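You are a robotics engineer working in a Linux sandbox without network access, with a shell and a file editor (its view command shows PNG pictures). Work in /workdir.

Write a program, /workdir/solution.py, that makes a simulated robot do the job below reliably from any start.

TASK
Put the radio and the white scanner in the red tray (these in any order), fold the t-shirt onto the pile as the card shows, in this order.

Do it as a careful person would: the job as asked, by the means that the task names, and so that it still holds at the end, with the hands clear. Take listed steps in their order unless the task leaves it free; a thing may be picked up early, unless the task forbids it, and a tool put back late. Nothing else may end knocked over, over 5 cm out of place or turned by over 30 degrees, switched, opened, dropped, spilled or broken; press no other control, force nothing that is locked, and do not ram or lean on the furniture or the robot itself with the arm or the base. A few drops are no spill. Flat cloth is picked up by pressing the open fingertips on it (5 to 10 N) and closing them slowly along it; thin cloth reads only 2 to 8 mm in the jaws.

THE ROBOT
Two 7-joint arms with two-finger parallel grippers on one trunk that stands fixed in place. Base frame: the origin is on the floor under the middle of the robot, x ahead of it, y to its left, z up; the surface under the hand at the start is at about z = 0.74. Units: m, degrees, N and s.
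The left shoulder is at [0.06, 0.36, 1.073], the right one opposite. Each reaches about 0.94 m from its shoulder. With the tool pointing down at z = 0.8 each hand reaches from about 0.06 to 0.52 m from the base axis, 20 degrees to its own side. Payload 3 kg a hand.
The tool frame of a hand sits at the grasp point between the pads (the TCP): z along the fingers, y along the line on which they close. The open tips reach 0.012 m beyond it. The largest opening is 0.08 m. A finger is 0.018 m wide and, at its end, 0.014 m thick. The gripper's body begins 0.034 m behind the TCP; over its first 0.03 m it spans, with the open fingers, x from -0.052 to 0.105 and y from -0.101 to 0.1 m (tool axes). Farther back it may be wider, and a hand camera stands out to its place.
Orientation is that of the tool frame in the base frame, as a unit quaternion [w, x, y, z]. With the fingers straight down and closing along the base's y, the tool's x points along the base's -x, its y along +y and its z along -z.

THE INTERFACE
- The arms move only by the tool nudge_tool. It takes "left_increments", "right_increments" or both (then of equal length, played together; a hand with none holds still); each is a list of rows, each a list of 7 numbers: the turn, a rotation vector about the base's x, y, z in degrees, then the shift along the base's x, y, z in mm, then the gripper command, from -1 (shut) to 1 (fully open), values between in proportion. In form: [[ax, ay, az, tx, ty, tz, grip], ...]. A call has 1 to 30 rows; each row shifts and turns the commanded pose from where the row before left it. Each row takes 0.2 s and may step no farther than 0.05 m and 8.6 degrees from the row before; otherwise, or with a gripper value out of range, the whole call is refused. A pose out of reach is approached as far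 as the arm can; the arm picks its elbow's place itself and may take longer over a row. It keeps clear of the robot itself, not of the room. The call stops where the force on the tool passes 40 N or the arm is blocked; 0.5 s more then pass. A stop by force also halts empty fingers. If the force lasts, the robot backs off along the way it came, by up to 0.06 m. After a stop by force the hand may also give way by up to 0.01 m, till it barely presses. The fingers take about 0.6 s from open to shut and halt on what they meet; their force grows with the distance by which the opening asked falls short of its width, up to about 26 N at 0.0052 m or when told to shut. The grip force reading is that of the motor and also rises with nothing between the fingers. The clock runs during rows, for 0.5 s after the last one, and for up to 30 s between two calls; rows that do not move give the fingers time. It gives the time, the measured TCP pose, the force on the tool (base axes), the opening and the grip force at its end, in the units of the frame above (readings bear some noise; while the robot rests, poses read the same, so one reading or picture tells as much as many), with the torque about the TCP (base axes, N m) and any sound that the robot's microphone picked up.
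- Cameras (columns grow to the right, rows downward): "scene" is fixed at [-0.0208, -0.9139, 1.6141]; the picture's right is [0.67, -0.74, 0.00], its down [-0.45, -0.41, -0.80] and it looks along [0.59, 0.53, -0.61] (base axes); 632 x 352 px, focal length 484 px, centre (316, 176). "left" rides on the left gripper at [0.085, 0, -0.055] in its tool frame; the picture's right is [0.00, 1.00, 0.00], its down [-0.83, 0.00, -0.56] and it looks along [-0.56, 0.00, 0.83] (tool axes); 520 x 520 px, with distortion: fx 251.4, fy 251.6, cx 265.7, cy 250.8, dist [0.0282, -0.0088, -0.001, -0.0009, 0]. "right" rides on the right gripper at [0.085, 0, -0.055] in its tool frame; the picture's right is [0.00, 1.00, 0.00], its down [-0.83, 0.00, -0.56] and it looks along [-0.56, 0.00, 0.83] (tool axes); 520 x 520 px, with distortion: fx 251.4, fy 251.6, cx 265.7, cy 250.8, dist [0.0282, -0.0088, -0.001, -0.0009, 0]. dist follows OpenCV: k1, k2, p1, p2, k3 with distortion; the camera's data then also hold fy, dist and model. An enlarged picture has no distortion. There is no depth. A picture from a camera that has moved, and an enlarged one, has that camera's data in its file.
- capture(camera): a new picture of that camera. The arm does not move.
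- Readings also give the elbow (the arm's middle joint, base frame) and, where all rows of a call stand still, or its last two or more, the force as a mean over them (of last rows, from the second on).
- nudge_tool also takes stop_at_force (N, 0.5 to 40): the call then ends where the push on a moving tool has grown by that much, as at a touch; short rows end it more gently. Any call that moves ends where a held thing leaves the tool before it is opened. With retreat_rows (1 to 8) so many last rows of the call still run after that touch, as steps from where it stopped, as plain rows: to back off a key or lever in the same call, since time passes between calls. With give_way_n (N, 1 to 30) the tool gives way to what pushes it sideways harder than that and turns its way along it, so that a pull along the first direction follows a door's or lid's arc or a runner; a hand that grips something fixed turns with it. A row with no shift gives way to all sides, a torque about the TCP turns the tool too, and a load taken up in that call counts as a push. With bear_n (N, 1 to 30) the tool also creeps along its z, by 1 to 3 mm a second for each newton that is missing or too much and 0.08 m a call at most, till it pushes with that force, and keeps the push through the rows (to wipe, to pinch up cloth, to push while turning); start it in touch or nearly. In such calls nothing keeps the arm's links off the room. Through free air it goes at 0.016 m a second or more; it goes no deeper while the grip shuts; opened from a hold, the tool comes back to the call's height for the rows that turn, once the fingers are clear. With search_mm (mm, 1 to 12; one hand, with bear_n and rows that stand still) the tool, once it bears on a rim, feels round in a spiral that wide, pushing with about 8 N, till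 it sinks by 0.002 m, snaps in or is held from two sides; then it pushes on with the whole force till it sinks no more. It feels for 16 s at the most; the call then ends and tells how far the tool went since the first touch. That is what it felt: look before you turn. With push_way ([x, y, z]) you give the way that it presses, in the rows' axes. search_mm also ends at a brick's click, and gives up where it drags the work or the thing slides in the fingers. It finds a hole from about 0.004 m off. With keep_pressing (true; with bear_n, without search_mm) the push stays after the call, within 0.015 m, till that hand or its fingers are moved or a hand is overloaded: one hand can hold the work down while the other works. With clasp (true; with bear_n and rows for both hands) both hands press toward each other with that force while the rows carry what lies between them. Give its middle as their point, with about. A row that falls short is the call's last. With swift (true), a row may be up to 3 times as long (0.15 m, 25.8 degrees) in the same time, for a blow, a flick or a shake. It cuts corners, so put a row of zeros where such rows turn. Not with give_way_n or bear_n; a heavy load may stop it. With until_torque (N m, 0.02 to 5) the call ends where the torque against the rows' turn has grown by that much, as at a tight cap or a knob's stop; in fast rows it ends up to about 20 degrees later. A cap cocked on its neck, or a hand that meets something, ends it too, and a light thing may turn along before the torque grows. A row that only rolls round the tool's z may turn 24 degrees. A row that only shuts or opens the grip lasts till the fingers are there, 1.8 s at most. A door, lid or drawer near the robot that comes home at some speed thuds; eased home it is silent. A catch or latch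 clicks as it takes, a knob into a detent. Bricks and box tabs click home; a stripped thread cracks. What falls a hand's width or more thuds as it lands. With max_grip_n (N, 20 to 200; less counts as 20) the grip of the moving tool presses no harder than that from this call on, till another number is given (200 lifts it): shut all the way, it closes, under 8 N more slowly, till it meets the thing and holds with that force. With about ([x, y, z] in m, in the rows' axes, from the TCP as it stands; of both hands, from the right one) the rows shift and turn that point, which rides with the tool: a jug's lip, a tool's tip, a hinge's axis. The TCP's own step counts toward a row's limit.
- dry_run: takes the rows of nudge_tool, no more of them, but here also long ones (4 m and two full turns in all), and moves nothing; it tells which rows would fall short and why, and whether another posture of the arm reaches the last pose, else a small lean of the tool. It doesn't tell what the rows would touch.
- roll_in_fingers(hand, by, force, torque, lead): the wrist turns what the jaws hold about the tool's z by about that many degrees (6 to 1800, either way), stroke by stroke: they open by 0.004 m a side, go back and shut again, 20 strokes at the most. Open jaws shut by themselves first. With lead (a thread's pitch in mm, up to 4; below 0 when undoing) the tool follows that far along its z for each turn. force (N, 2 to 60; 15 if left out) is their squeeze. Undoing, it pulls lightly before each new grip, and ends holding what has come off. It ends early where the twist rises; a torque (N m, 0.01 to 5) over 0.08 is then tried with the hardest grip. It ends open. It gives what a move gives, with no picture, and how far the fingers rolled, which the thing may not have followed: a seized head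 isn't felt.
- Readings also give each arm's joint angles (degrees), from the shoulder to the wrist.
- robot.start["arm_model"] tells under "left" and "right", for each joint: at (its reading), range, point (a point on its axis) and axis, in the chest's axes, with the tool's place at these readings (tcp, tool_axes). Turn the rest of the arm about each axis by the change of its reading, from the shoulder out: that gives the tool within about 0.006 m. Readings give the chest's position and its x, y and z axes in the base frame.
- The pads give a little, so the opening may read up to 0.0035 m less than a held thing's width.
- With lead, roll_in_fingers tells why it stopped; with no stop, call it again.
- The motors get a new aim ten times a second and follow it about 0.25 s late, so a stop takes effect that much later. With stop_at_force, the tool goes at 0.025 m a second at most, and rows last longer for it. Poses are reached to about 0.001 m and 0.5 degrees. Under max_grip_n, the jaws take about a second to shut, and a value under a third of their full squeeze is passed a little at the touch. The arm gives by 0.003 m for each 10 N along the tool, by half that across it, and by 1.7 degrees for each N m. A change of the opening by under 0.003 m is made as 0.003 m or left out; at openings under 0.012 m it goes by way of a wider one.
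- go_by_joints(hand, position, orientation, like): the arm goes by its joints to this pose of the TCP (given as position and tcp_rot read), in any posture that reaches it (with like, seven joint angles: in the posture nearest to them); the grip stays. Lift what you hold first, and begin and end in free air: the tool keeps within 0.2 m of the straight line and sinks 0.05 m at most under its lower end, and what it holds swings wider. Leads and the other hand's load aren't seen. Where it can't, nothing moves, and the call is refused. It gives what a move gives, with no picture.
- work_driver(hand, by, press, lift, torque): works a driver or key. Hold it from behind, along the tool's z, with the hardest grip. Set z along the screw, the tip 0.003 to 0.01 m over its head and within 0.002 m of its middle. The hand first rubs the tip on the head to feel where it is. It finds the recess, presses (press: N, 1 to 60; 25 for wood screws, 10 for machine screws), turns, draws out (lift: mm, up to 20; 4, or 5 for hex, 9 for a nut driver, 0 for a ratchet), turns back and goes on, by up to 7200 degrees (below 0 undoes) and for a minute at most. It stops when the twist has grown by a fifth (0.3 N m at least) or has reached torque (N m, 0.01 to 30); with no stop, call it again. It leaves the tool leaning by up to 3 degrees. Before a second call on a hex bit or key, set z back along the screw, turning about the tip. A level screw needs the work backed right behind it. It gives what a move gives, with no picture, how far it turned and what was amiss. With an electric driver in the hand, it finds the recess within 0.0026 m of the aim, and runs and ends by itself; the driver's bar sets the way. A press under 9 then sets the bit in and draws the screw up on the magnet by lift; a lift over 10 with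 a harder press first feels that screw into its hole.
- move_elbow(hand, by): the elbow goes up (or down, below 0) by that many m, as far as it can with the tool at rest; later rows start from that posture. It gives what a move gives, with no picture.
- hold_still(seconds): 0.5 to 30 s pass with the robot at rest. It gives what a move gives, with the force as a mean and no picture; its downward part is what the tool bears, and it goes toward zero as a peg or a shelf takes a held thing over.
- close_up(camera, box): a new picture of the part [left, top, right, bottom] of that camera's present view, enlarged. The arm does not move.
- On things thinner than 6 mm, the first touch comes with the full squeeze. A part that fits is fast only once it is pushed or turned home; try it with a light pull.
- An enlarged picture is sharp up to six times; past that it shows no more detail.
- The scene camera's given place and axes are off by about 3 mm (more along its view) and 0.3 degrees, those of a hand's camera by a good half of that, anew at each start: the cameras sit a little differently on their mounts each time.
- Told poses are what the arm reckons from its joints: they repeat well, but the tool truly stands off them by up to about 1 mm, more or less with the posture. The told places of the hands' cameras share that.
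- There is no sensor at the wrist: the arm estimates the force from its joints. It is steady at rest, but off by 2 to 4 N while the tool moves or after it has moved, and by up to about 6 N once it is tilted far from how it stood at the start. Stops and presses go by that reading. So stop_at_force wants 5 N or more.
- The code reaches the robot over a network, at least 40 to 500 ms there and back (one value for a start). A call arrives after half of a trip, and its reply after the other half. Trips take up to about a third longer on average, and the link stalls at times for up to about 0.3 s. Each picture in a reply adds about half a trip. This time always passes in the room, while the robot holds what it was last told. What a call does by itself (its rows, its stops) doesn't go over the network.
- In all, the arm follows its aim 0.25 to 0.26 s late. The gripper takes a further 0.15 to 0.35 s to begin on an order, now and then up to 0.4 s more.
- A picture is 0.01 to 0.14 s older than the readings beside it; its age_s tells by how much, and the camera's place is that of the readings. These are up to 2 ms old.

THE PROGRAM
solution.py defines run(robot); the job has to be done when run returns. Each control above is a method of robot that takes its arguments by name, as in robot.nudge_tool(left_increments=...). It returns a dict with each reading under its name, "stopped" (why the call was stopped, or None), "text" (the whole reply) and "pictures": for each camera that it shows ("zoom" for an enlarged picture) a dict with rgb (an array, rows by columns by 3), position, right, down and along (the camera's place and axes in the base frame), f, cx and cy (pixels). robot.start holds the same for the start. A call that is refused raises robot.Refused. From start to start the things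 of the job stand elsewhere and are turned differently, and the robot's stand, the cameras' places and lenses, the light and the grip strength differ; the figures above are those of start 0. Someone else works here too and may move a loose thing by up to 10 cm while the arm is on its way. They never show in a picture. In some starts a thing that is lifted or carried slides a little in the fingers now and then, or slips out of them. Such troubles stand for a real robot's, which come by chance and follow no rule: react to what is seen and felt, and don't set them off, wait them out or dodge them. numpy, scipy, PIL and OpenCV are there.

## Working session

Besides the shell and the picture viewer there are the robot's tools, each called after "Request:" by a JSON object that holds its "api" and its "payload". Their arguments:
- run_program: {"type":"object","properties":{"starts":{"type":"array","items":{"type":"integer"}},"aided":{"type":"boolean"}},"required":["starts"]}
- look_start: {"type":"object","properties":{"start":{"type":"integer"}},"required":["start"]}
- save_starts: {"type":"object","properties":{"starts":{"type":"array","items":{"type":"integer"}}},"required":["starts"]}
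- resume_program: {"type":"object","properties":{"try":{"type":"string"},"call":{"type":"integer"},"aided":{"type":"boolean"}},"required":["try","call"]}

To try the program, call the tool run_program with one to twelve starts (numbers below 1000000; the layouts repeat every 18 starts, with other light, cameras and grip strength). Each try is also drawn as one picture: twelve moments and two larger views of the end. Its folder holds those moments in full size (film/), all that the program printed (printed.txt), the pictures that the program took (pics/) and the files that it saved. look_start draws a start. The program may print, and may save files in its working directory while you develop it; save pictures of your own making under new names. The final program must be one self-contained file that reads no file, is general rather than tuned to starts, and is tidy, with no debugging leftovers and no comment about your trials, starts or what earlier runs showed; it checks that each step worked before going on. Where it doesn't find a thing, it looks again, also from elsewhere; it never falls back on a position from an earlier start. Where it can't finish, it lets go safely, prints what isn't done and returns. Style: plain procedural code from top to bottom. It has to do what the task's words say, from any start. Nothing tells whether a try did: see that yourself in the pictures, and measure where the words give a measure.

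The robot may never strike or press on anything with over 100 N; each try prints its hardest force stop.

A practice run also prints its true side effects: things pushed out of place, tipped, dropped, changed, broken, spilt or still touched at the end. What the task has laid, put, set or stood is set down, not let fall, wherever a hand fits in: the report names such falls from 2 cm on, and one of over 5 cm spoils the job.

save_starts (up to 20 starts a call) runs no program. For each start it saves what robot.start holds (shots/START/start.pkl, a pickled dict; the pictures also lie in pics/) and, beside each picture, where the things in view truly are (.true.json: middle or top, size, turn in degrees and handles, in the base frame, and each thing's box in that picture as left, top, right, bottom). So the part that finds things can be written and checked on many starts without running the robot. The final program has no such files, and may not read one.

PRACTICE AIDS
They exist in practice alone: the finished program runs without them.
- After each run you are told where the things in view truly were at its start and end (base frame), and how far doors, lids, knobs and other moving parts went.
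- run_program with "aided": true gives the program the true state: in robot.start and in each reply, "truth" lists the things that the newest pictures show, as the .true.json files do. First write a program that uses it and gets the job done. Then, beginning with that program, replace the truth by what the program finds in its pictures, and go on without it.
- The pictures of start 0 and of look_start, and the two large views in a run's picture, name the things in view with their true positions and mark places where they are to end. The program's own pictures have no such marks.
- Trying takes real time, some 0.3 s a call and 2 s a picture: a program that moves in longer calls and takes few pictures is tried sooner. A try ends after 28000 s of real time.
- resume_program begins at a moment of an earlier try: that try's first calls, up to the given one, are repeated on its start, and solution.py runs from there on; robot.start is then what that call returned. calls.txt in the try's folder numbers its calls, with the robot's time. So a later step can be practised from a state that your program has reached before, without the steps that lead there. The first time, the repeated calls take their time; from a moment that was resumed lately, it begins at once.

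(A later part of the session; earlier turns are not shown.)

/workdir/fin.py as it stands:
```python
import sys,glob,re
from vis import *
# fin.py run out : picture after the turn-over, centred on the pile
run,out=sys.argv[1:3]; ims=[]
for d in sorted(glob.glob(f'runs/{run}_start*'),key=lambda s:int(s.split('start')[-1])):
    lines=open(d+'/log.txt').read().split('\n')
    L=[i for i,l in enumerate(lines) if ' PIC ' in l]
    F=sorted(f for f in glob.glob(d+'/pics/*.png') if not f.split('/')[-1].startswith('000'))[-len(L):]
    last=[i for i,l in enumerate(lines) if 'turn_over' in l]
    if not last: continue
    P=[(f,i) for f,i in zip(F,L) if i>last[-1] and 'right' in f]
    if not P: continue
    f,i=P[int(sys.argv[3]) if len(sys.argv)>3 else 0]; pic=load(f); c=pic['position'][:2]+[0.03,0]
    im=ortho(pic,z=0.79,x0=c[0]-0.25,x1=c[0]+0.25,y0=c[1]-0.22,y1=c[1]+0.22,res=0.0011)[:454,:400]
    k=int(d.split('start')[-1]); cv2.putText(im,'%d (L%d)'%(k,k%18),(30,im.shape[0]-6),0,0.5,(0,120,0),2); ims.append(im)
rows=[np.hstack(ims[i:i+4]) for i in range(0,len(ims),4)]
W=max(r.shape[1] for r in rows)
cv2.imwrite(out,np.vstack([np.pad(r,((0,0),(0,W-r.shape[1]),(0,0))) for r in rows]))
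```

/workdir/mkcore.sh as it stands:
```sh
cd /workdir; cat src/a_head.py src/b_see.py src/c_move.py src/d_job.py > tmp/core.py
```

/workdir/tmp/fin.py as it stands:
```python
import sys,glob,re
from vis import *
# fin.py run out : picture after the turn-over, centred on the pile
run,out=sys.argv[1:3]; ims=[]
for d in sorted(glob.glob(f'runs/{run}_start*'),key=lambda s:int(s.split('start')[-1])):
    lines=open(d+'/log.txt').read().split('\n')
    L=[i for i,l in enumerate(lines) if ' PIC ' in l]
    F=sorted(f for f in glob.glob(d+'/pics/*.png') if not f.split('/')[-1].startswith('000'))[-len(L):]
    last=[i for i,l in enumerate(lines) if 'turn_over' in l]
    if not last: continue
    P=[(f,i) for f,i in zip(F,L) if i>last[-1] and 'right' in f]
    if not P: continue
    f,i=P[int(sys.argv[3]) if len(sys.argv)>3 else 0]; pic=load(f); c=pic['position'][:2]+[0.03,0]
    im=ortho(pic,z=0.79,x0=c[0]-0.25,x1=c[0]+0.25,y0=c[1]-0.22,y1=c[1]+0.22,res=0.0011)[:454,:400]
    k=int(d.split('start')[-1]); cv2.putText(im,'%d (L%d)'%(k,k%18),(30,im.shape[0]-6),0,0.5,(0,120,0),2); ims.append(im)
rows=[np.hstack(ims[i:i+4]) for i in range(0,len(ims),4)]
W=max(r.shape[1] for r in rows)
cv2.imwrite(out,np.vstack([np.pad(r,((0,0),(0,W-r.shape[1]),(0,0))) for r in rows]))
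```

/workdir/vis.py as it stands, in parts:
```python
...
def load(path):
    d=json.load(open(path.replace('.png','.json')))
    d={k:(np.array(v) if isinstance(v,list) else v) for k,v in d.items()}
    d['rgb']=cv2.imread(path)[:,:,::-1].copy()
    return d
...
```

```bash
cd /workdir; cat src/d_job.py
```

```text
# ---------------------------------------------------------------- the radio and the scanner

def look_at_tray(name):
    """The tray, the named thing, and the other one if it is in view."""
    def find(picture):
        things = {each: find_thing(picture, each) for each in SIZE}
        tray, thing = find_tray(picture), things.pop(name)
        return (tray, thing, *things.values()) if tray and thing else None

    return search("left", [now["table_edge"] + 0.26, 0.2], find, f"the {name} and the tray")


def lies_in(tray, thing, name, margin):
    """Whether all four corners of the thing are so far inside the tray's outline."""
    along, across = heading(thing.yaw) * SIZE[name][0], heading(thing.yaw + 90) * SIZE[name][1]
    corners = [thing.middle + a * along + b * across for a in (-0.5, 0.5) for b in (-0.5, 0.5)]
    return contains(tray, np.array(corners), -margin).all()


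def holds_thing():
    return now["opening"]["left"] == 0 and now["readings"]["left_opening"] > 0.015


def pick_up(name, thing):
    """Grip the thing, unless a last look from just above shows that it has been moved."""
    yaw = nearest_turn(thing.yaw, -60)
    go("left", to(thing.middle, 0.9, facing(yaw)))
    thing = find_thing(capture("left"), name) or thing
    move(left=[to(thing.middle, TABLE + 0.075, facing(nearest_turn(thing.yaw, yaw)))])
    seen = find_thing(capture("left"), name) or thing
    if not contains(thing._replace(length=0.05, width=0.02), seen.middle):
        return False
    if move(left=[Pose(opening=SIZE[name][1] + 0.024), to(thing.middle, TABLE + 0.017)],
            stop_at_force=10):
        move(left=[Pose(opening=0)])
    return holds_thing()


def stow(name):
    """Set one thing down in a free half of the tray, carrying it low in case it slips."""
    for tries_left in range(8, -1, -1):
        tray, thing, other = look_at_tray(name)
        if lies_in(tray, thing, name, 0.009 if tries_left > 3 else 0):
            return tray
        require(tries_left, f"the {name} does not get into the tray")
        if other and contains(tray, other.middle):
            side = (tray.middle - other.middle) @ heading(tray.yaw)
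        else:
            side = (thing.middle - tray.middle) @ heading(tray.yaw)
        place = tray.middle + heading(tray.yaw) * np.copysign(0.057, side)
        across = facing(nearest_turn(tray.yaw + 90, -90))
        if pick_up(name, thing):
            move(left=[to(position("left"), TABLE + 0.06), to(place, TABLE + 0.06, across)])
            move(left=[Pose()])
        if holds_thing():
            move(left=[to(position("left"), TABLE + 0.021)], stop_at_force=8)
        move(left=[Pose(opening=max(now["readings"]["left_opening"], SIZE[name][1] + 0.014))])
        move(left=[to(position("left"), 0.83), to(position("left"), 0.92, opening=OPEN)])


# ---------------------------------------------------------------- the t-shirt

def look_at_shirt(target, pile, z=TABLE + 0.003):
    return search("right", target, lambda picture: find_shirt(picture, pile, z), "the t-shirt")


def lean_to_reach(hand, xy):
    return np.interp(length(xy - SHOULDER[hand]), [0.77, 0.84, 0.87], [0, 20, 35])


def unmoved(hand, patch, spot):
    """Whether the cloth around a spot, as the hand sees it now, still lies as in the patch."""
    view, shown = top_view(capture(hand), TABLE + 0.003)
    near = shown & (np.linalg.norm(GRID - spot, axis=-1) < 0.06)
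    return not near.any() or np.mean(is_blue(view)[near] != patch[near]) < 0.15


def fold_over(start, goal, turn, last_turn, last_z=TABLE + 0.028, angles=(45, 80, 110, 140, 165)):
    """Waypoints that carry an edge of the cloth over in a flattened half circle."""
    middle, radius = (start + goal) / 2, length(goal - start) / 2
    return [to(middle + (start - middle) * heading(angle)[0],
               TABLE + 0.017 + 0.85 * radius * heading(angle)[1] + 0.008 * angle / 180,
               blend(turn, last_turn, angle / 180)) for angle in angles] + [to(goal, last_z, last_turn)]


def take_sleeve_and_hem(pile):
    """The right hand takes the leftmost sleeve, the left hand the nearest corner of the hem.

    Returns how much lower than usual the sleeve had to be taken to be within reach."""
    def find(picture):
        patch = find_shirt(picture, pile)
        corners = [None] if patch is None else [corner(patch, 90), corner(patch, 180)]
        return (patch, *corners) if all(corners) else None

    for _ in range(4):
        patch, sleeve, hem = search("right", [now["table_edge"] + 0.3, -0.2], find,
                                    "the t-shirt's sleeve and hem")
        hold = sleeve.tip + 0.015 * sleeve.ahead + 0.104 * sleeve.behind
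        lower = max(0, length(hold - SHOULDER["right"]) - 0.868)
        hold += lower * sleeve.ahead
        yaw = bearing(sleeve.behind) + 58
        turn = facing(yaw, lean_to_reach("right", hold), yaw)
        move(right=[to(hold - 0.06 * heading(yaw), 0.92, turn)])
        if not unmoved("right", patch, hold):
            continue
        if pinch(TABLE + 0.0135, 0.05, right=(hold, turn)):
            break
        let_go()
    require(holds_cloth("right"), "the sleeve cannot be pinched")

    hold = hem.tip + 0.016 * hem.ahead + 0.03 * hem.behind
    turn = facing(min(bearing(hem.behind), bearing(hold - SHOULDER["left"]) + 100))
    move(right=[by("right", [0, 0], 0.08), to(sleeve.tip - [0.05, 0.44], 1.04, facing(-60))],
         left=[to([0.45, 0.35], 1.05), to(hold + [0, 0.26], 0.92, turn, 0.05)])
    require(pinch(TABLE + 0.0135, 0.05, left=(hold, turn)), "the hem cannot be pinched")
    return lower


def spread_and_fold_far_side(hem_y, width, lower):
    """Let the shirt hang out, draw it flat across the table and fold the held side back."""
    hang_x = max(0.255, now["table_edge"] - 0.02)
    middle_x = max(0.345, now["table_edge"] + 0.06) + BODY_WIDTH / 2
    hem = np.array([middle_x + HEM_HOLD_OUT, hem_y - 0.03])
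    sleeve = np.array([middle_x + SLEEVE_HOLD_OUT - 0.5 * lower, hem[1] - HOLDS_APART + 0.85 * lower])
    higher = sleeve[0] - hem[0]
    move(left=[by("left", [0, 0.02], 0.1), to([hang_x + 0.14, hem[1] - 0.12], 1.1, facing(-45)),
               to([hang_x, hem[1]], 1.4, facing(-90)), to([hang_x, hem[1]], 1.28)],
         right=[by("right", [0, 0], 0.03), to([hang_x + 0.27, sleeve[1] - 0.05], 1.25),
                to([hang_x + 0.03, sleeve[1]], 1.4 + higher, facing(-90)),
                to([hang_x + 0.03, sleeve[1]], 1.28 + higher)])
    require(holds_cloth("left") and holds_cloth("right"), "the t-shirt slipped out")

    paths = {}
    for hand, hold, short in (("left", hem, 0.01 - 2 * TAPER), ("right", sleeve, 0.005)):
        turn = facing(-90, np.interp(length(hold - SHOULDER[hand]), [0.85, 0.93], [30, 58]), 0)
        goal = np.array([2 * middle_x + width - hold[0] + short, hold[1]])
        paths[hand] = [to(hold - [0.24, 0], 1.0), to(hold - [0.025, 0], 0.85, turn),
                       *fold_over(hold, goal, turn, facing(-90, 20, 0), angles=(80, 110, 140, 165))]
    require(move(stride=0.035, **paths), "the t-shirt cannot be laid out")
    release([-0.02, 0])
    return np.array([middle_x, hem_y - SHIRT_LENGTH / 2])


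def fold_near_side(middle, width, pile):
    """Fold the near side and its sleeve in, first drawing the shirt nearer if it lies far."""
    points = GRID[look_at_shirt(middle - [0.03, 0], pile)]
    far = edge(points, 0, 0.1)
    yaw = far.outward
    ahead, up = heading(yaw), heading(yaw - 90)
    lower_part = end_part(end_part(points, yaw + 90, 0.25), yaw + 180, 0.2)
    side, hem = edge(lower_part, yaw + 180), edge(lower_part, yaw + 90)
    hem_hold = meet(side, hem, 0.017, 0.03)
    require(abs(far.offset - hem_hold @ ahead - (BODY_WIDTH + width) / 2) < 0.07,
            "the t-shirt does not lie flat")
    sleeve_x = far.offset - width - 0.135
    sleeve_hold = sleeve_x * ahead + (np.interp(sleeve_x, *outline_side(points, yaw - 90)) - 0.022) * up

    turn = facing(yaw - 90)
    move(left=[to(hem_hold + [0.05, 0], 0.9, turn, 0.05)],
         right=[to(sleeve_hold + [0.05, 0], 0.9, turn, 0.05)])
    require(pinch(TABLE + 0.0135, 0.05, left=(hem_hold, turn), right=(sleeve_hold, turn)),
            "the near side cannot be pinched")

    nearer = max(0, (far.offset - middle[1] * ahead[1]) / ahead[0] - FOLD_MAX_X)
    nearer = nearer if nearer > 0.015 else 0
    paths = {}
    for hand, hold, short, z in (("left", hem_hold, -4 * TAPER, 0.028),
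                                 ("right", sleeve_hold, 0.018, 0.032)):
        goal = hold + (2 * (far.offset - width - hold @ ahead) - short - nearer) * ahead
        start = hold - nearer * ahead
        paths[hand] = [to(hold, TABLE + 0.022), to(start, TABLE + 0.022)] if nearer else []
        paths[hand] += fold_over(start, goal, turn, facing(yaw - 90, 20, 180), TABLE + z)
    require(move(stride=0.03, **paths), "the near side cannot be folded over")
    release([0.02, 0])
    return np.array([(far.offset - middle[1] * ahead[1]) / ahead[0] - nearer - width / 2, middle[1]])


def sides_of(points):
    """The near and far edges of the folded shirt and the direction across it."""
    near, far = edge(points, 180), edge(points, 0)
    return near, far, (near.outward - 180 + far.outward) / 2


def fold_hem_up(middle, fold_y, pile):
    """Draw the shirt along by its hem till the fold will come at fold_y, then lay the hem back."""
    points = GRID[look_at_shirt(middle, pile, TABLE + 0.005)]
    near, far, yaw = sides_of(points)
    require(abs(near.offset + far.offset - pile.width) < 0.04, "the sides are not folded in well")
    lower_part = end_part(points, yaw + 90, 0.15)
    hem = edge(lower_part, yaw + 90)
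    far_hold, near_hold = (meet(edge(lower_part, yaw + side), hem, 0.016, 0.025) for side in (0, 180))
    ahead, down = heading(yaw), heading(yaw + 90)

    # The slight lean keeps the outer fingertip on the table, to get under all the layers.
    far_turn, near_turn = facing(yaw - 180, 4, yaw - 90), facing(yaw, 4, yaw - 90)
    move(left=[to(far_hold + [-0.13, 0.11], 1.0, facing(-90), 0.064), to(far_hold, 0.88, far_turn)],
         right=[to(near_hold - [0, 0.34], 1.0, facing(yaw), 0.064), to(near_hold - [0, 0.25], 0.92)])
    require(pinch(TABLE + 0.015, 0.064, 0.0035, left=(far_hold, far_turn)),
            "the hem cannot be pinched")
    move(left=[to(far_hold, 0.78), to(far_hold, 0.787, facing(yaw - 180, 35, -90))],
         right=[Pose(), to(near_hold - [0, 0.02], 0.83)])
    require(pinch(TABLE + 0.015, 0.064, 0.0035, right=(near_hold, near_turn)),
            "the hem cannot be pinched")

    flap = pile.length - 0.06
    to_fold = fold_y - (far_hold + near_hold)[1] / 2
    paths = {}
    for hand, hold, short, turn, last_turn in (
            ("left", far_hold, 0.028, None, facing(yaw - 180, 25, -80)),
            ("right", near_hold, 0.018, facing(yaw, 30, 90), facing(yaw, 35, 60))):
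        drawn = hold + down * (to_fold + flap - 0.102)
        goal = hold + down * (to_fold - flap + short) - 0.006 * ahead
        paths[hand] = [to(hold, 0.84, turn), to((hold + drawn) / 2, 0.98), to(drawn, 1.03),
                       to(drawn - 0.2 * down, 1.04), to(goal + 0.2 * down, 0.97),
                       to(goal + 0.06 * down, 0.86, last_turn), to(goal, 0.785)]
    require(move(stride=0.033, **paths), "the hem cannot be folded up")
    set_fingers(paths, 0.03)
    move(stride=0.03, right=[by("right", -0.025 * down, 0.005), by("right", -0.05 * down, 0.05),
                             by("right", [-0.03, -0.15], 0.15, opening=OPEN)])
    release(-0.025 * down, hands=["left"])
    return np.array([middle[0], fold_y - pile.length / 2])


def slide_pile(pile, goal, lean=0):
    """Push the pile sideways with both fingertips; leaning, they reach under the shirt on top."""
    way = np.sign(goal.middle[1] - pile.middle[1])

    def beside(box, gap, z):
        toward = box.yaw + 90 * way
        xy = box.middle - heading(toward) * (pile.width / 2 + 0.014 + gap)
        return to(xy, z, facing(box.yaw + 90, lean or -lean_to_reach("right", xy), toward), OPEN)

    z = TABLE + (0.0165 if lean else 0.019)
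    move(right=[beside(pile, 0.022, 0.95), beside(pile, 0.022, 0.8)])
    require(move(right=[beside(pile, 0.022, z)], stop_at_force=12), "there is no room beside the pile")
    for _ in range(6):
        arrived = move(right=[beside(goal, 0, z)], stop_at_force=20)
        move(right=[to(position("right")[:2] - [0, 0.02 * way], z)])
        if arrived:
            break
    move(right=[by("right", [0, -0.03 * way], 0.18)])
    require(arrived, "the pile does not slide")


def place_beside(points, home):
    """Where the pile can be pushed to, next to the shirt, for the left hand to reach over it."""
    for nearer in np.arange(0, 0.2, 0.01):
        y = points[:, 1].min() - 0.025 - home.width / 2 - 0.3 * nearer
        yaw = bearing([y - home.middle[1], nearer])
        place = home._replace(middle=np.array([home.middle[0] - nearer, y]), yaw=yaw)
        far_corner = place.middle + heading(yaw) * (home.length / 2 + 0.02) + heading(yaw + 90) * 0.12
        if length(far_corner - SHOULDER["left"]) < 0.905:
            break
    return place


def turn_over_onto(pile, points):
    """Lift the folded shirt by its fold and lay it on the pile face up, collar end first."""
    near, far, yaw = sides_of(points)
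    fold = edge(points, yaw + 90)
    near_hold, far_hold = (meet(side, fold, 0.018, 0.023) for side in (near, far))
    far_turn = facing(yaw, lean_to_reach("right", far_hold) + 3, yaw)
    move(left=[to(near_hold, 0.9, facing(yaw), 0.05)],
         right=[to(far_hold - [0.02, 0.28], 1.0, far_turn, 0.05)])
    require(pinch(TABLE + 0.018, 0.05, 0.0045, left=(near_hold, facing(yaw))),
            "the fold cannot be pinched")
    move(left=[to(near_hold, 0.77), to(near_hold, 0.775, facing(yaw, 28, yaw - 60))],
         right=[Pose(), to(far_hold, 0.84)])
    require(pinch(TABLE + 0.018, 0.05, 0.0045, right=(far_hold, far_turn)),
            "the fold cannot be pinched")

    # While it hangs the hands come closer: bowed, the shirt keeps its layers together.
    start, half = (near_hold + far_hold) / 2, length(far_hold - near_hold) / 2 + 0.003
    up, ahead = heading(yaw - 90), heading(pile.yaw)
    front = pile.middle - ahead * pile.length / 2
    lifted, hanging = start + 0.26 * up, front + (pile.length + 0.02) * ahead
    inward = np.interp(front[0], [0.25, 0.32], [35, 0])
    paths = {"left": [], "right": []}
    for xy, z, turned, closer, left_lean, right_lean in (
            (start + 0.02 * up, 0.85, 0, 0, (30, -75), (20, 60)),
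            (start + 0.12 * up, 1.02, 0, 0.5, (30, -75), (20, 60)),
            (lifted, 1.17, 0, 1, (30, -75), (20, 60)),
            ((lifted + hanging) / 2, 1.17, 0.5, 1, (42, -60), (22, 70)),
            (hanging, 1.15, 1, 1, (55, -45), (25, 70)),
            (front + 0.27 * ahead, 1.05, 1, 1, (45, -50), (25, 70)),
            (front + 0.13 * ahead, 0.94, 1, 0.5, (30, -65), (22, 80)),
            (front + 0.065 * ahead, 0.85, 1, 0, (22, -90 - inward), (18, 90 + inward)),
            (front + 0.033 * ahead, 0.808, 1, 0, (22, -90 - inward), (18, 90 + inward))):
        across = yaw + turned * (pile.yaw - 91 - yaw)
        out = (half - closer * V["sag"]) * heading(across)
        paths["left"].append(to(xy - out, z, facing(across, *left_lean)))
        paths["right"].append(to(xy + out, z, facing(across, *right_lean)))
    move(stride=0.036, **{hand: path[:5] for hand, path in paths.items()})
    require(holds_cloth("left") and holds_cloth("right"), "the t-shirt slipped out")
    require(move(stride=0.025, **{hand: path[5:] for hand, path in paths.items()}),
            "the t-shirt cannot be laid on the pile")
    release(-0.05 * ahead, 0.04, 0.01)


def look_at_pile(pile):
    """The cells that the pile and the shirt on it cover."""
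    return GRID[search("right", pile.middle, lambda picture: find_on_pile(picture, pile), "the pile")]


def side_bulge(points, pile, outward):
    """How far something stands out from one side of the pile, which way, and its outermost point."""
    along, out = outline_side(points - pile.middle, outward)
    most, way = np.argmax(out), heading(outward)
    return (out[most] - min(np.median(out), pile.width / 2 + 0.008), way,
            pile.middle + along[most] * heading(outward + 90) + out[most] * way)


def tuck_in(pile):
    """Push in what sticks out at the sides; tell whether the shirt then lies neatly on the pile."""
    for tries_left in range(3, -1, -1):
        points = look_at_pile(pile)
        bulge, way, tip = max((side_bulge(points, pile, pile.yaw + side) for side in (90, -90)),
                              key=lambda found: found[0])
        if not (0.012 < bulge < 0.06 and tries_left):
            return bulge < 0.015 and contains(pile, points, 0.035).all()
        rim = tip - way * ((tip - pile.middle) @ way - pile.width / 2)
        move(right=[to(tip + 0.024 * way, 0.9, facing(pile.yaw + 90), 0.02),
                    to(tip + 0.024 * way, PILE_TOP + 0.005)])
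        move(stride=0.012, right=[to(rim + 0.019 * way, PILE_TOP + 0.005),
                                  to(rim + 0.016 * way, PILE_TOP + 0.015),
                                  to(tip - (bulge + 0.007) * way, PILE_TOP + 0.015),
                                  to(rim + 0.04 * way, PILE_TOP + 0.017)])
        move(right=[by("right", 0.01 * way, 0.12, opening=OPEN)])


def fold_shirt(tray):
    home = search("right", [now["table_edge"] + 0.24, -0.63], find_pile, "the pile")
    tray_y = tray.middle[1] - tray.width / 2
    room = tray_y - (home.middle[1] + home.width / 2)
    width = home.width - V["narrow"]

    lower = take_sleeve_and_hem(home)
    middle = spread_and_fold_far_side(tray_y - np.clip(room - 0.66, 0.03, 0.045), width, lower)
    middle = fold_near_side(middle, width, home)
    middle = fold_hem_up(middle, min(FOLD_MAX_Y, tray_y - 0.035), home)
    points = GRID[look_at_shirt(middle, home, TABLE + 0.01)]

    home = search("right", home.middle, find_pile, "the pile")
    pile = place_beside(points, home)
    slide_pile(home, pile)
    pile = search("right", pile.middle, find_pile, "the pile")
    try:
        turn_over_onto(pile, points)
        neat = tuck_in(pile)
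    finally:
        let_go()
        slide_pile(pile, home, 24)
    require(contains(home, look_at_pile(home), 0.05).all(), "the pile is not back at its place")
    require(neat, "the t-shirt does not lie neatly on the pile")


def run(robot):
    now.update(robot=robot, readings=robot.start, opening={"left": OPEN, "right": OPEN})
    to_do = ["the radio in the tray", "the scanner in the tray", "the t-shirt folded on its pile"]
    try:
        now["table_edge"] = search("left", [0.5, 0.2], find_table_edge, "the table's edge")
        for name in SIZE:
            stow(name)
            to_do.pop(0)
        fold_shirt(tray=stow("radio"))
    except (Failed, robot.Refused) as problem:
        let_go()
        print(f"Not done: {', '.join(to_do)} ({problem}).")
```

```bash
cd /workdir; ls runs | sed 's/_start.*//' | sort | uniq -c | tail -25; for r in 018 019 020 021 022 024 034; do echo $r $(grep -l "find_table_edge() -> 0" runs/${r}_start*/log.txt | wc -l) $(ls -d runs/${r}_start* | wc -l); done; nproc; python3 fin.py 034 tmp/fin.png; grep "side_bulge\|tuck_in" runs/034_start*/log.txt | cut -c1-200 | sed 's/(.*) ->/ ->/' | head -60
```

```text
      4 010
     12 011
     12 012
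      4 013
      4 014
     12 015
      6 016
     12 017
     12 018
      6 019
     12 020
     12 021
     12 022
      1 023
     12 024
      1 025
      1 026
      1 027
      1 028
      1 029
      1 030
      1 031
      1 032
      1 033
     12 034
018 12 12
019 0 6
020 12 12
021 12 12
022 12 12
024 12 12
034 12 12
2
runs/034_start342/log.txt:106 tuck_in:762/go:369           t=246/1288 l [0.45 0.45 1.15] F[1.0, 0.8, -3.2] o0.0799 
runs/034_start342/log.txt:107 tuck_in:762/go:369           t=249/1291 r [ 0.532 -0.368  1.28 ] F[-1.3, 1.6, 0.1] o0.0799 
runs/034_start342/log.txt:108 tuck_in:762/capture:377      PIC right
runs/034_start342/log.txt:      side_bulge -> (0.0077 [-0.0344, 0.9994] [0.3176, -0.233])
runs/034_start342/log.txt:      side_bulge -> (0.0048 [0.0344, -0.9994] [0.5431, -0.503])
runs/034_start342/log.txt:      tuck_in -> True
runs/034_start343/log.txt:106 tuck_in:762/go:369           t=279/1433 l [0.45 0.45 1.15] F[-0.4, -0.2, -3.0] o0.0795 
runs/034_start343/log.txt:107 tuck_in:762/go:369           t=282/1436 r [ 0.549 -0.353  1.28 ] F[-0.5, 0.7, 0.1] o0.0799 
runs/034_start343/log.txt:108 tuck_in:762/capture:377      PIC right
runs/034_start343/log.txt:      side_bulge -> (0.0089 [-0.029, 0.9996] [0.3379, -0.2169])
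runs/034_start343/log.txt:      side_bulge -> (0.0087 [0.029, -0.9996] [0.598, -0.491])
runs/034_start343/log.txt:      tuck_in -> True
runs/034_start344/log.txt:107 tuck_in:762/go:369           t=234/1220 l [0.45 0.45 1.15] F[-1.1, -1.4, -0.9] o0.0795 
runs/034_start344/log.txt:108 tuck_in:762/go:369           t=237/1222 r [ 0.479 -0.392  1.28 ] F[0.3, 1.4, 1.0] o0.0800 
runs/034_start344/log.txt:109 tuck_in:762/capture:377      PIC right
runs/034_start344/log.txt:      side_bulge -> (0.0031 [-0.0314, 0.9995] [0.2642, -0.2531])
runs/034_start344/log.txt:      side_bulge -> (0.0066 [0.0314, -0.9995] [0.5012, -0.535])
runs/034_start344/log.txt:      tuck_in -> True
runs/034_start345/log.txt:115 tuck_in:762/go:369           t=249/1358 l [0.45 0.45 1.15] F[-0.1, -0.1, 1.0] o0.0799 
runs/034_start345/log.txt:116 tuck_in:762/go:369           t=252/1360 r [ 0.625 -0.39   1.28 ] F[-1.8, -0.3, -0.8] o0.0799 
runs/034_start345/log.txt:117 tuck_in:762/capture:377      PIC right
runs/034_start345/log.txt:      side_bulge -> (0.0123 [-0.3066, 0.9519] [0.3829, -0.3027])
runs/034_start345/log.txt:      side_bulge -> (0.0058 [0.3066, -0.9519] [0.674, -0.515])
runs/034_start345/log.txt:118 tuck_in:768                  t=256/1364 r [ 0.376 -0.28   0.783] F[0.7, 1.7, -0.6] o0.0199 
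runs/034_start345/log.txt:119 tuck_in:770                  t=259/1378 r [ 0.373 -0.274  0.796] F[-1.4, -1.4, -2.8] o0.0199 
runs/034_start345/log.txt:120 tuck_in:774                  t=260/1379 r [ 0.37  -0.264  0.916] F[0.6, -2.0, -0.9] o0.0799 
runs/034_start345/log.txt:121 tuck_in:762/go:369           t=264/1382 r [ 0.626 -0.39   1.28 ] F[-1.1, -0.2, -2.3] o0.0799 
runs/034_start345/log.txt:122 tuck_in:762/capture:377      PIC right
runs/034_start345/log.txt:      side_bulge -> (0.0045 [-0.3066, 0.9519] [0.382, -0.3129])
runs/034_start345/log.txt:      side_bulge -> (0.0055 [0.3066, -0.9519] [0.6664, -0.5176])
runs/034_start345/log.txt:      tuck_in -> True
runs/034_start346/log.txt:110 tuck_in:762/go:369           t=264/1360 l [0.45 0.45 1.15] F[0.4, 0.0, -1.7] o0.0800 
runs/034_start346/log.txt:111 tuck_in:762/go:369           t=267/1362 r [ 0.455 -0.373  1.28 ] F[-0.5, 0.5, -0.8] o0.0800 
runs/034_start346/log.txt:112 tuck_in:762/capture:377      PIC right
runs/034_start346/log.txt:      side_bulge -> (0.0050 [-0.0339, 0.9994] [0.2164, -0.2411])
runs/034_start346/log.txt:      side_bulge -> (0.0025 [0.0339, -0.9994] [0.394, -0.5209])
runs/034_start346/log.txt:      tuck_in -> True
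runs/034_start347/log.txt:106 tuck_in:762/go:369           t=267/1236 l [0.45 0.45 1.15] F[1.6, -2.0, -2.6] o0.0799 
runs/034_start347/log.txt:107 tuck_in:762/go:369           t=270/1239 r [ 0.549 -0.353  1.28 ] F[0.1, -2.1, -0.2] o0.0799 
runs/034_start347/log.txt:108 tuck_in:762/capture:377      PIC right
runs/034_start347/log.txt:      side_bulge -> (0.0042 [-0.0253, 0.9997] [0.3434, -0.209])
runs/034_start347/log.txt:      side_bulge -> (0.0055 [0.0253, -0.9997] [0.5386, -0.491])
runs/034_start347/log.txt:      tuck_in -> True
runs/034_start348/log.txt:110 tuck_in:762/go:369           t=260/1370 l [0.45 0.45 1.15] F[-0.9, 1.3, -1.0] o0.0799 
runs/034_start348/log.txt:111 tuck_in:762/go:369           t=263/1374 r [ 0.473 -0.368  1.279] F[-0.9, 0.3, -0.6] o0.0797 
runs/034_start348/log.txt:112 tuck_in:762/capture:377      PIC right
runs/034_start348/log.txt:      side_bulge -> (0.0051 [-0.0419, 0.9991] [0.4765, -0.223])
runs/034_start348/log.txt:      side_bulge -> (0.0051 [0.0419, -0.9991] [0.4724, -0.507])
runs/034_start348/log.txt:      tuck_in -> True
runs/034_start350/log.txt:118 tuck_in:762/go:369           t=268/1359 l [0.45 0.45 1.15] F[0.1, -3.0, -0.4] o0.0799 
runs/034_start350/log.txt:119 tuck_in:762/go:369           t=271/1361 r [ 0.536 -0.376  1.28 ] F[1.5, 0.2, -0.3] o0.0799 
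runs/034_start350/log.txt:120 tuck_in:762/capture:377      PIC right
runs/034_start350/log.txt:      side_bulge -> (0.0080 [-0.0304, 0.9995] [0.5462, -0.233])
runs/034_start350/log.txt:      side_bulge -> (0.0036 [0.0304, -0.9995] [0.3268, -0.519])
runs/034_start350/log.txt:      tuck_in -> True
runs/034_start353/log.txt:126 tuck_in:762/go:369           t=266/1351 l [0.45 0.45 1.15] F[-0.4, -0.7, 1.5] o0.0801 
runs/034_start353/log.txt:127 tuck_in:762/go:369           t=268/1353 r [ 0.459 -0.392  1.28 ] F[-2.4, -0.5, 1.0] o0.0798 
runs/034_start353/log.txt:128 tuck_in:762/capture:377      PIC right
runs/034_start353/log.txt:      side_bulge -> (0.0033 [-0.0374, 0.9993] [0.3835, -0.2529])
runs/034_start353/log.txt:      side_bulge -> (0.0123 [0.0374, -0.9993] [0.4462, -0.539])
```

View /workdir/tmp/fin.png

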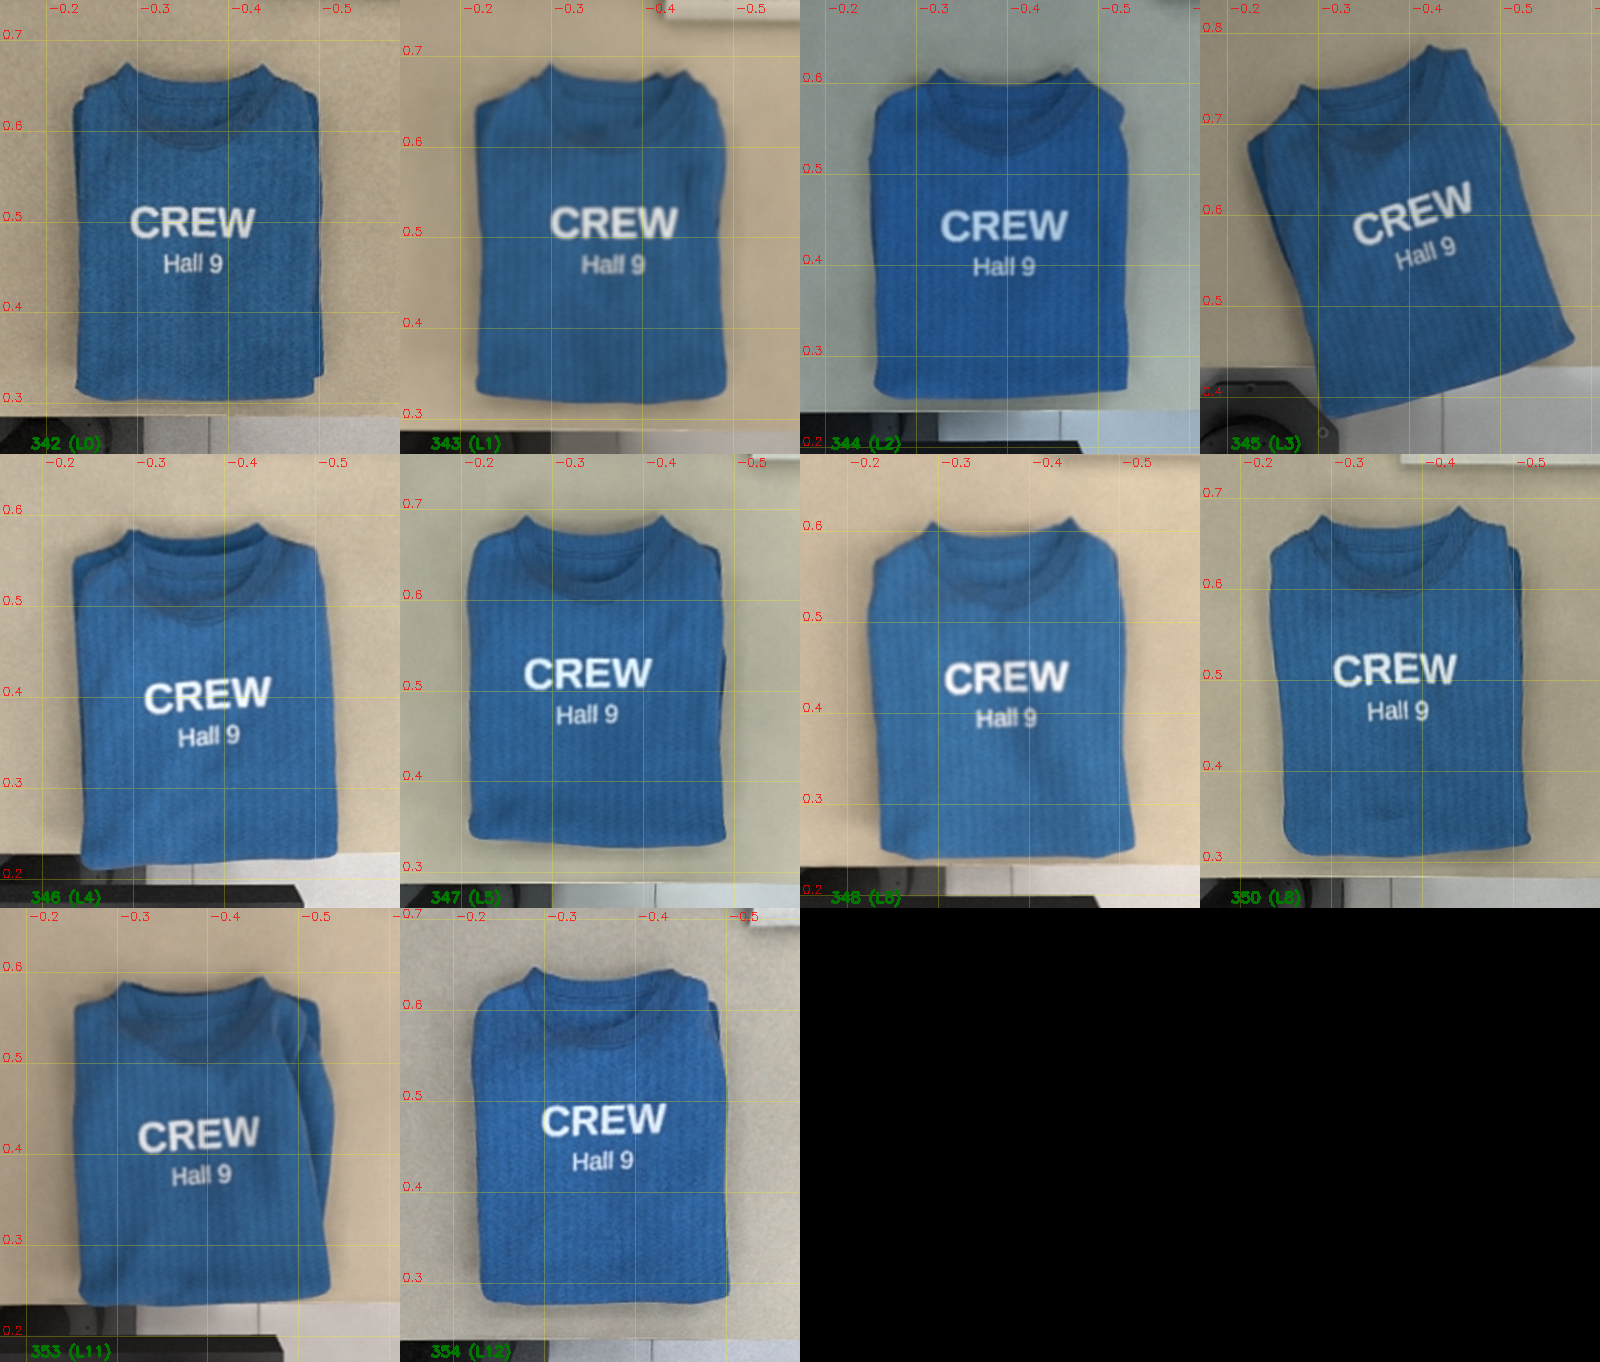

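```bash
cd /workdir; sh mkcore.sh; time python3 vtest.py core 018 020 021 022 024 034; cat fin.py; cat met.py
```

```text
('edge', '') 72 none [] p95 [0.3 0.  0. ] max [0.8 0.  0. ]
('radio', 'far') 341 none ['018/268/018', '018/268/023'] p95 [4.1 9.9 1.6] max [ 6.6 13.   3. ]
('radio', 'mid') 89 none ['018/252/027', '020/270/026', '021/288/028', '022/306/026', '034/342/026'] p95 [2.8 7.1 2.9] max [5.1 9.8 3. ]
('radio', 'near') 85 none ['018/252/030', '022/306/029', '034/342/029'] p95 [ 3.2 11.6  3. ] max [ 4.5 15.   7.4]
('scanner', 'far') 341 none [] p95 [5.8 5.  1.2] max [8.4 7.2 2. ]
('scanner', 'mid') 91 none ['018/255/008', '020/273/008', '020/287/008', '021/291/008', '021/305/009', '022/309/008', '024/327/008'] p95 [3.4 5.2 1.4] max [ 90.  153.7  52.7]
('scanner', 'near') 90 none ['018/255/010', '020/273/011', '020/275/029', '020/287/011', '021/291/010', '021/305/011', '022/309/010', '024/327/011'] p95 [ 3.4 10.7  2.2] max [ 4.  12.7  3.1]
('tray', 'far') 341 none [] p95 [3. 5. 0.] max [4. 7. 0.]
import sys,glob,re
from vis import *
# fin.py run out : picture after the turn-over, centred on the pile
run,out=sys.argv[1:3]; ims=[]
for d in sorted(glob.glob(f'runs/{run}_start*'),key=lambda s:int(s.split('start')[-1])):
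    lines=open(d+'/log.txt').read().split('\n')
    L=[i for i,l in enumerate(lines) if ' PIC ' in l]
    F=sorted(f for f in glob.glob(d+'/pics/*.png') if not f.split('/')[-1].startswith('000'))[-len(L):]
    last=[i for i,l in enumerate(lines) if 'turn_over' in l]
    if not last: continue
    P=[(f,i) for f,i in zip(F,L) if i>last[-1] and 'right' in f]
    if not P: continue
    f,i=P[int(sys.argv[3]) if len(sys.argv)>3 else 0]; pic=load(f); c=pic['position'][:2]+[0.03,0]
    im=ortho(pic,z=0.79,x0=c[0]-0.25,x1=c[0]+0.25,y0=c[1]-0.22,y1=c[1]+0.22,res=0.0011)[:454,:400]
    k=int(d.split('start')[-1]); cv2.putText(im,'%d (L%d)'%(k,k%18),(30,im.shape[0]-6),0,0.5,(0,120,0),2); ims.append(im)
rows=[np.hstack(ims[i:i+4]) for i in range(0,len(ims),4)]
W=max(r.shape[1] for r in rows)
cv2.imwrite(out,np.vstack([np.pad(r,((0,0),(0,W-r.shape[1]),(0,0))) for r in rows]))
import sys,glob,json,re,numpy as np
# met.py run : compact outcome per try (aided runs)
for d in sorted(glob.glob(f'runs/{sys.argv[1]}_start*'),key=lambda s:int(s.split('start')[-1])):
    k=int(d.split('start')[-1]); log=open(d+'/log.txt').read(); L=log.split('\n')
    var=re.search(r'VAR (.*)',log); var=' '.join('%g'%(float(x)*(1000 if abs(float(x))<1 else 1)) for x in re.findall(r': (-?[\d.]+)',var[1])) if var else ''
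    def op(tag,n):
        l=[x for x in L if tag in x and re.search(r' l \[.* r \[',x) and 'o0.00' in x]
        return '/'.join('%.0f'%(float(x)*1e4) for x in re.findall(r' o(0\.\d+)',l[n])) if l else '-'
    out='%d L%d [%s] hem %s fold %s stops %d short %d'%(k,k%18,var,op('fold_hem_up',-1),op('turn_over',-1),log.count('STOP'),log.count('SHORT'))
    try: T=[json.loads(l) for l in open(d+'/truth.txt')]
    except FileNotFoundError: T=[]
    S=[(n,t) for n,t in T if t['name']=='blue t-shirt']; P=[(n,t) for n,t in T if t['name'].startswith('folded') and t['centre'][2]>0.76]
    if S and P and P[-1][0]>=S[-1][0]-2:
        s,p,p0=S[-1][1],P[-1][1],P[0][1]; a=np.radians(p['yaw']+90); R=np.array([[np.cos(a),np.sin(a)],[-np.sin(a),np.cos(a)]])
        f=lambda q:(R@(np.array(q[:2])-p['centre'][:2])*1000).round().astype(int).tolist()
        c=sorted(map(f,s['corners']),key=lambda q:(q[0]>0,q[1]))
        out+='\n    corners %s neck %s own %s top %.0f | pile moved %s %.0f'%(c,f(s['neck']),[f(q) for q in s['own_corners']],(s['top_z']-0.779)*1000,((np.array(p['centre'])-p0['centre'])[:2]*1000).round(),p['yaw']-p0['yaw'])
    print(out.replace(', ',','),open(d+'/printed.txt').read().strip()[-120:])
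real	0m43.607s
user	1m8.730s
sys	0m13.061s
```

```bash
cd /workdir; python3 - <<'E'
import pickle,numpy as np,cv2
R=pickle.load(open('tmp/vt_core.pkl','rb'))
bad=[r for r in R if r[1]=='scanner' and r[3] and abs(r[3][0])>0.02]
print(bad)
fs=[bad[0][0]]+[r[0] for r in R if r[3] is None][:11]
print(fs)
ims=[cv2.resize(cv2.imread(f),(400,400)) for f in fs]
for im,f in zip(ims,fs): cv2.putText(im,f[5:].replace('_start','/').replace('/pics','')[:11],(5,20),0,0.6,(0,0,255),2)
cv2.imwrite('tmp/o.png',np.vstack([np.hstack(ims[i:i+4]) for i in range(0,12,4)]))
E
```

```text
[('runs/034_start345/pics/008_left.png', 'scanner', 'mid', (np.float64(-0.09001509638934901), np.float64(-0.1536821884384761), 52.69011688232422))]
['runs/034_start345/pics/008_left.png', 'runs/018_start252/pics/027_left.png', 'runs/018_start252/pics/030_left.png', 'runs/018_start255/pics/008_left.png', 'runs/018_start255/pics/010_left.png', 'runs/018_start268/pics/018_left.png', 'runs/018_start268/pics/023_left.png', 'runs/020_start270/pics/026_left.png', 'runs/020_start273/pics/008_left.png', 'runs/020_start273/pics/011_left.png', 'runs/020_start275/pics/029_left.png', 'runs/020_start287/pics/008_left.png']
```

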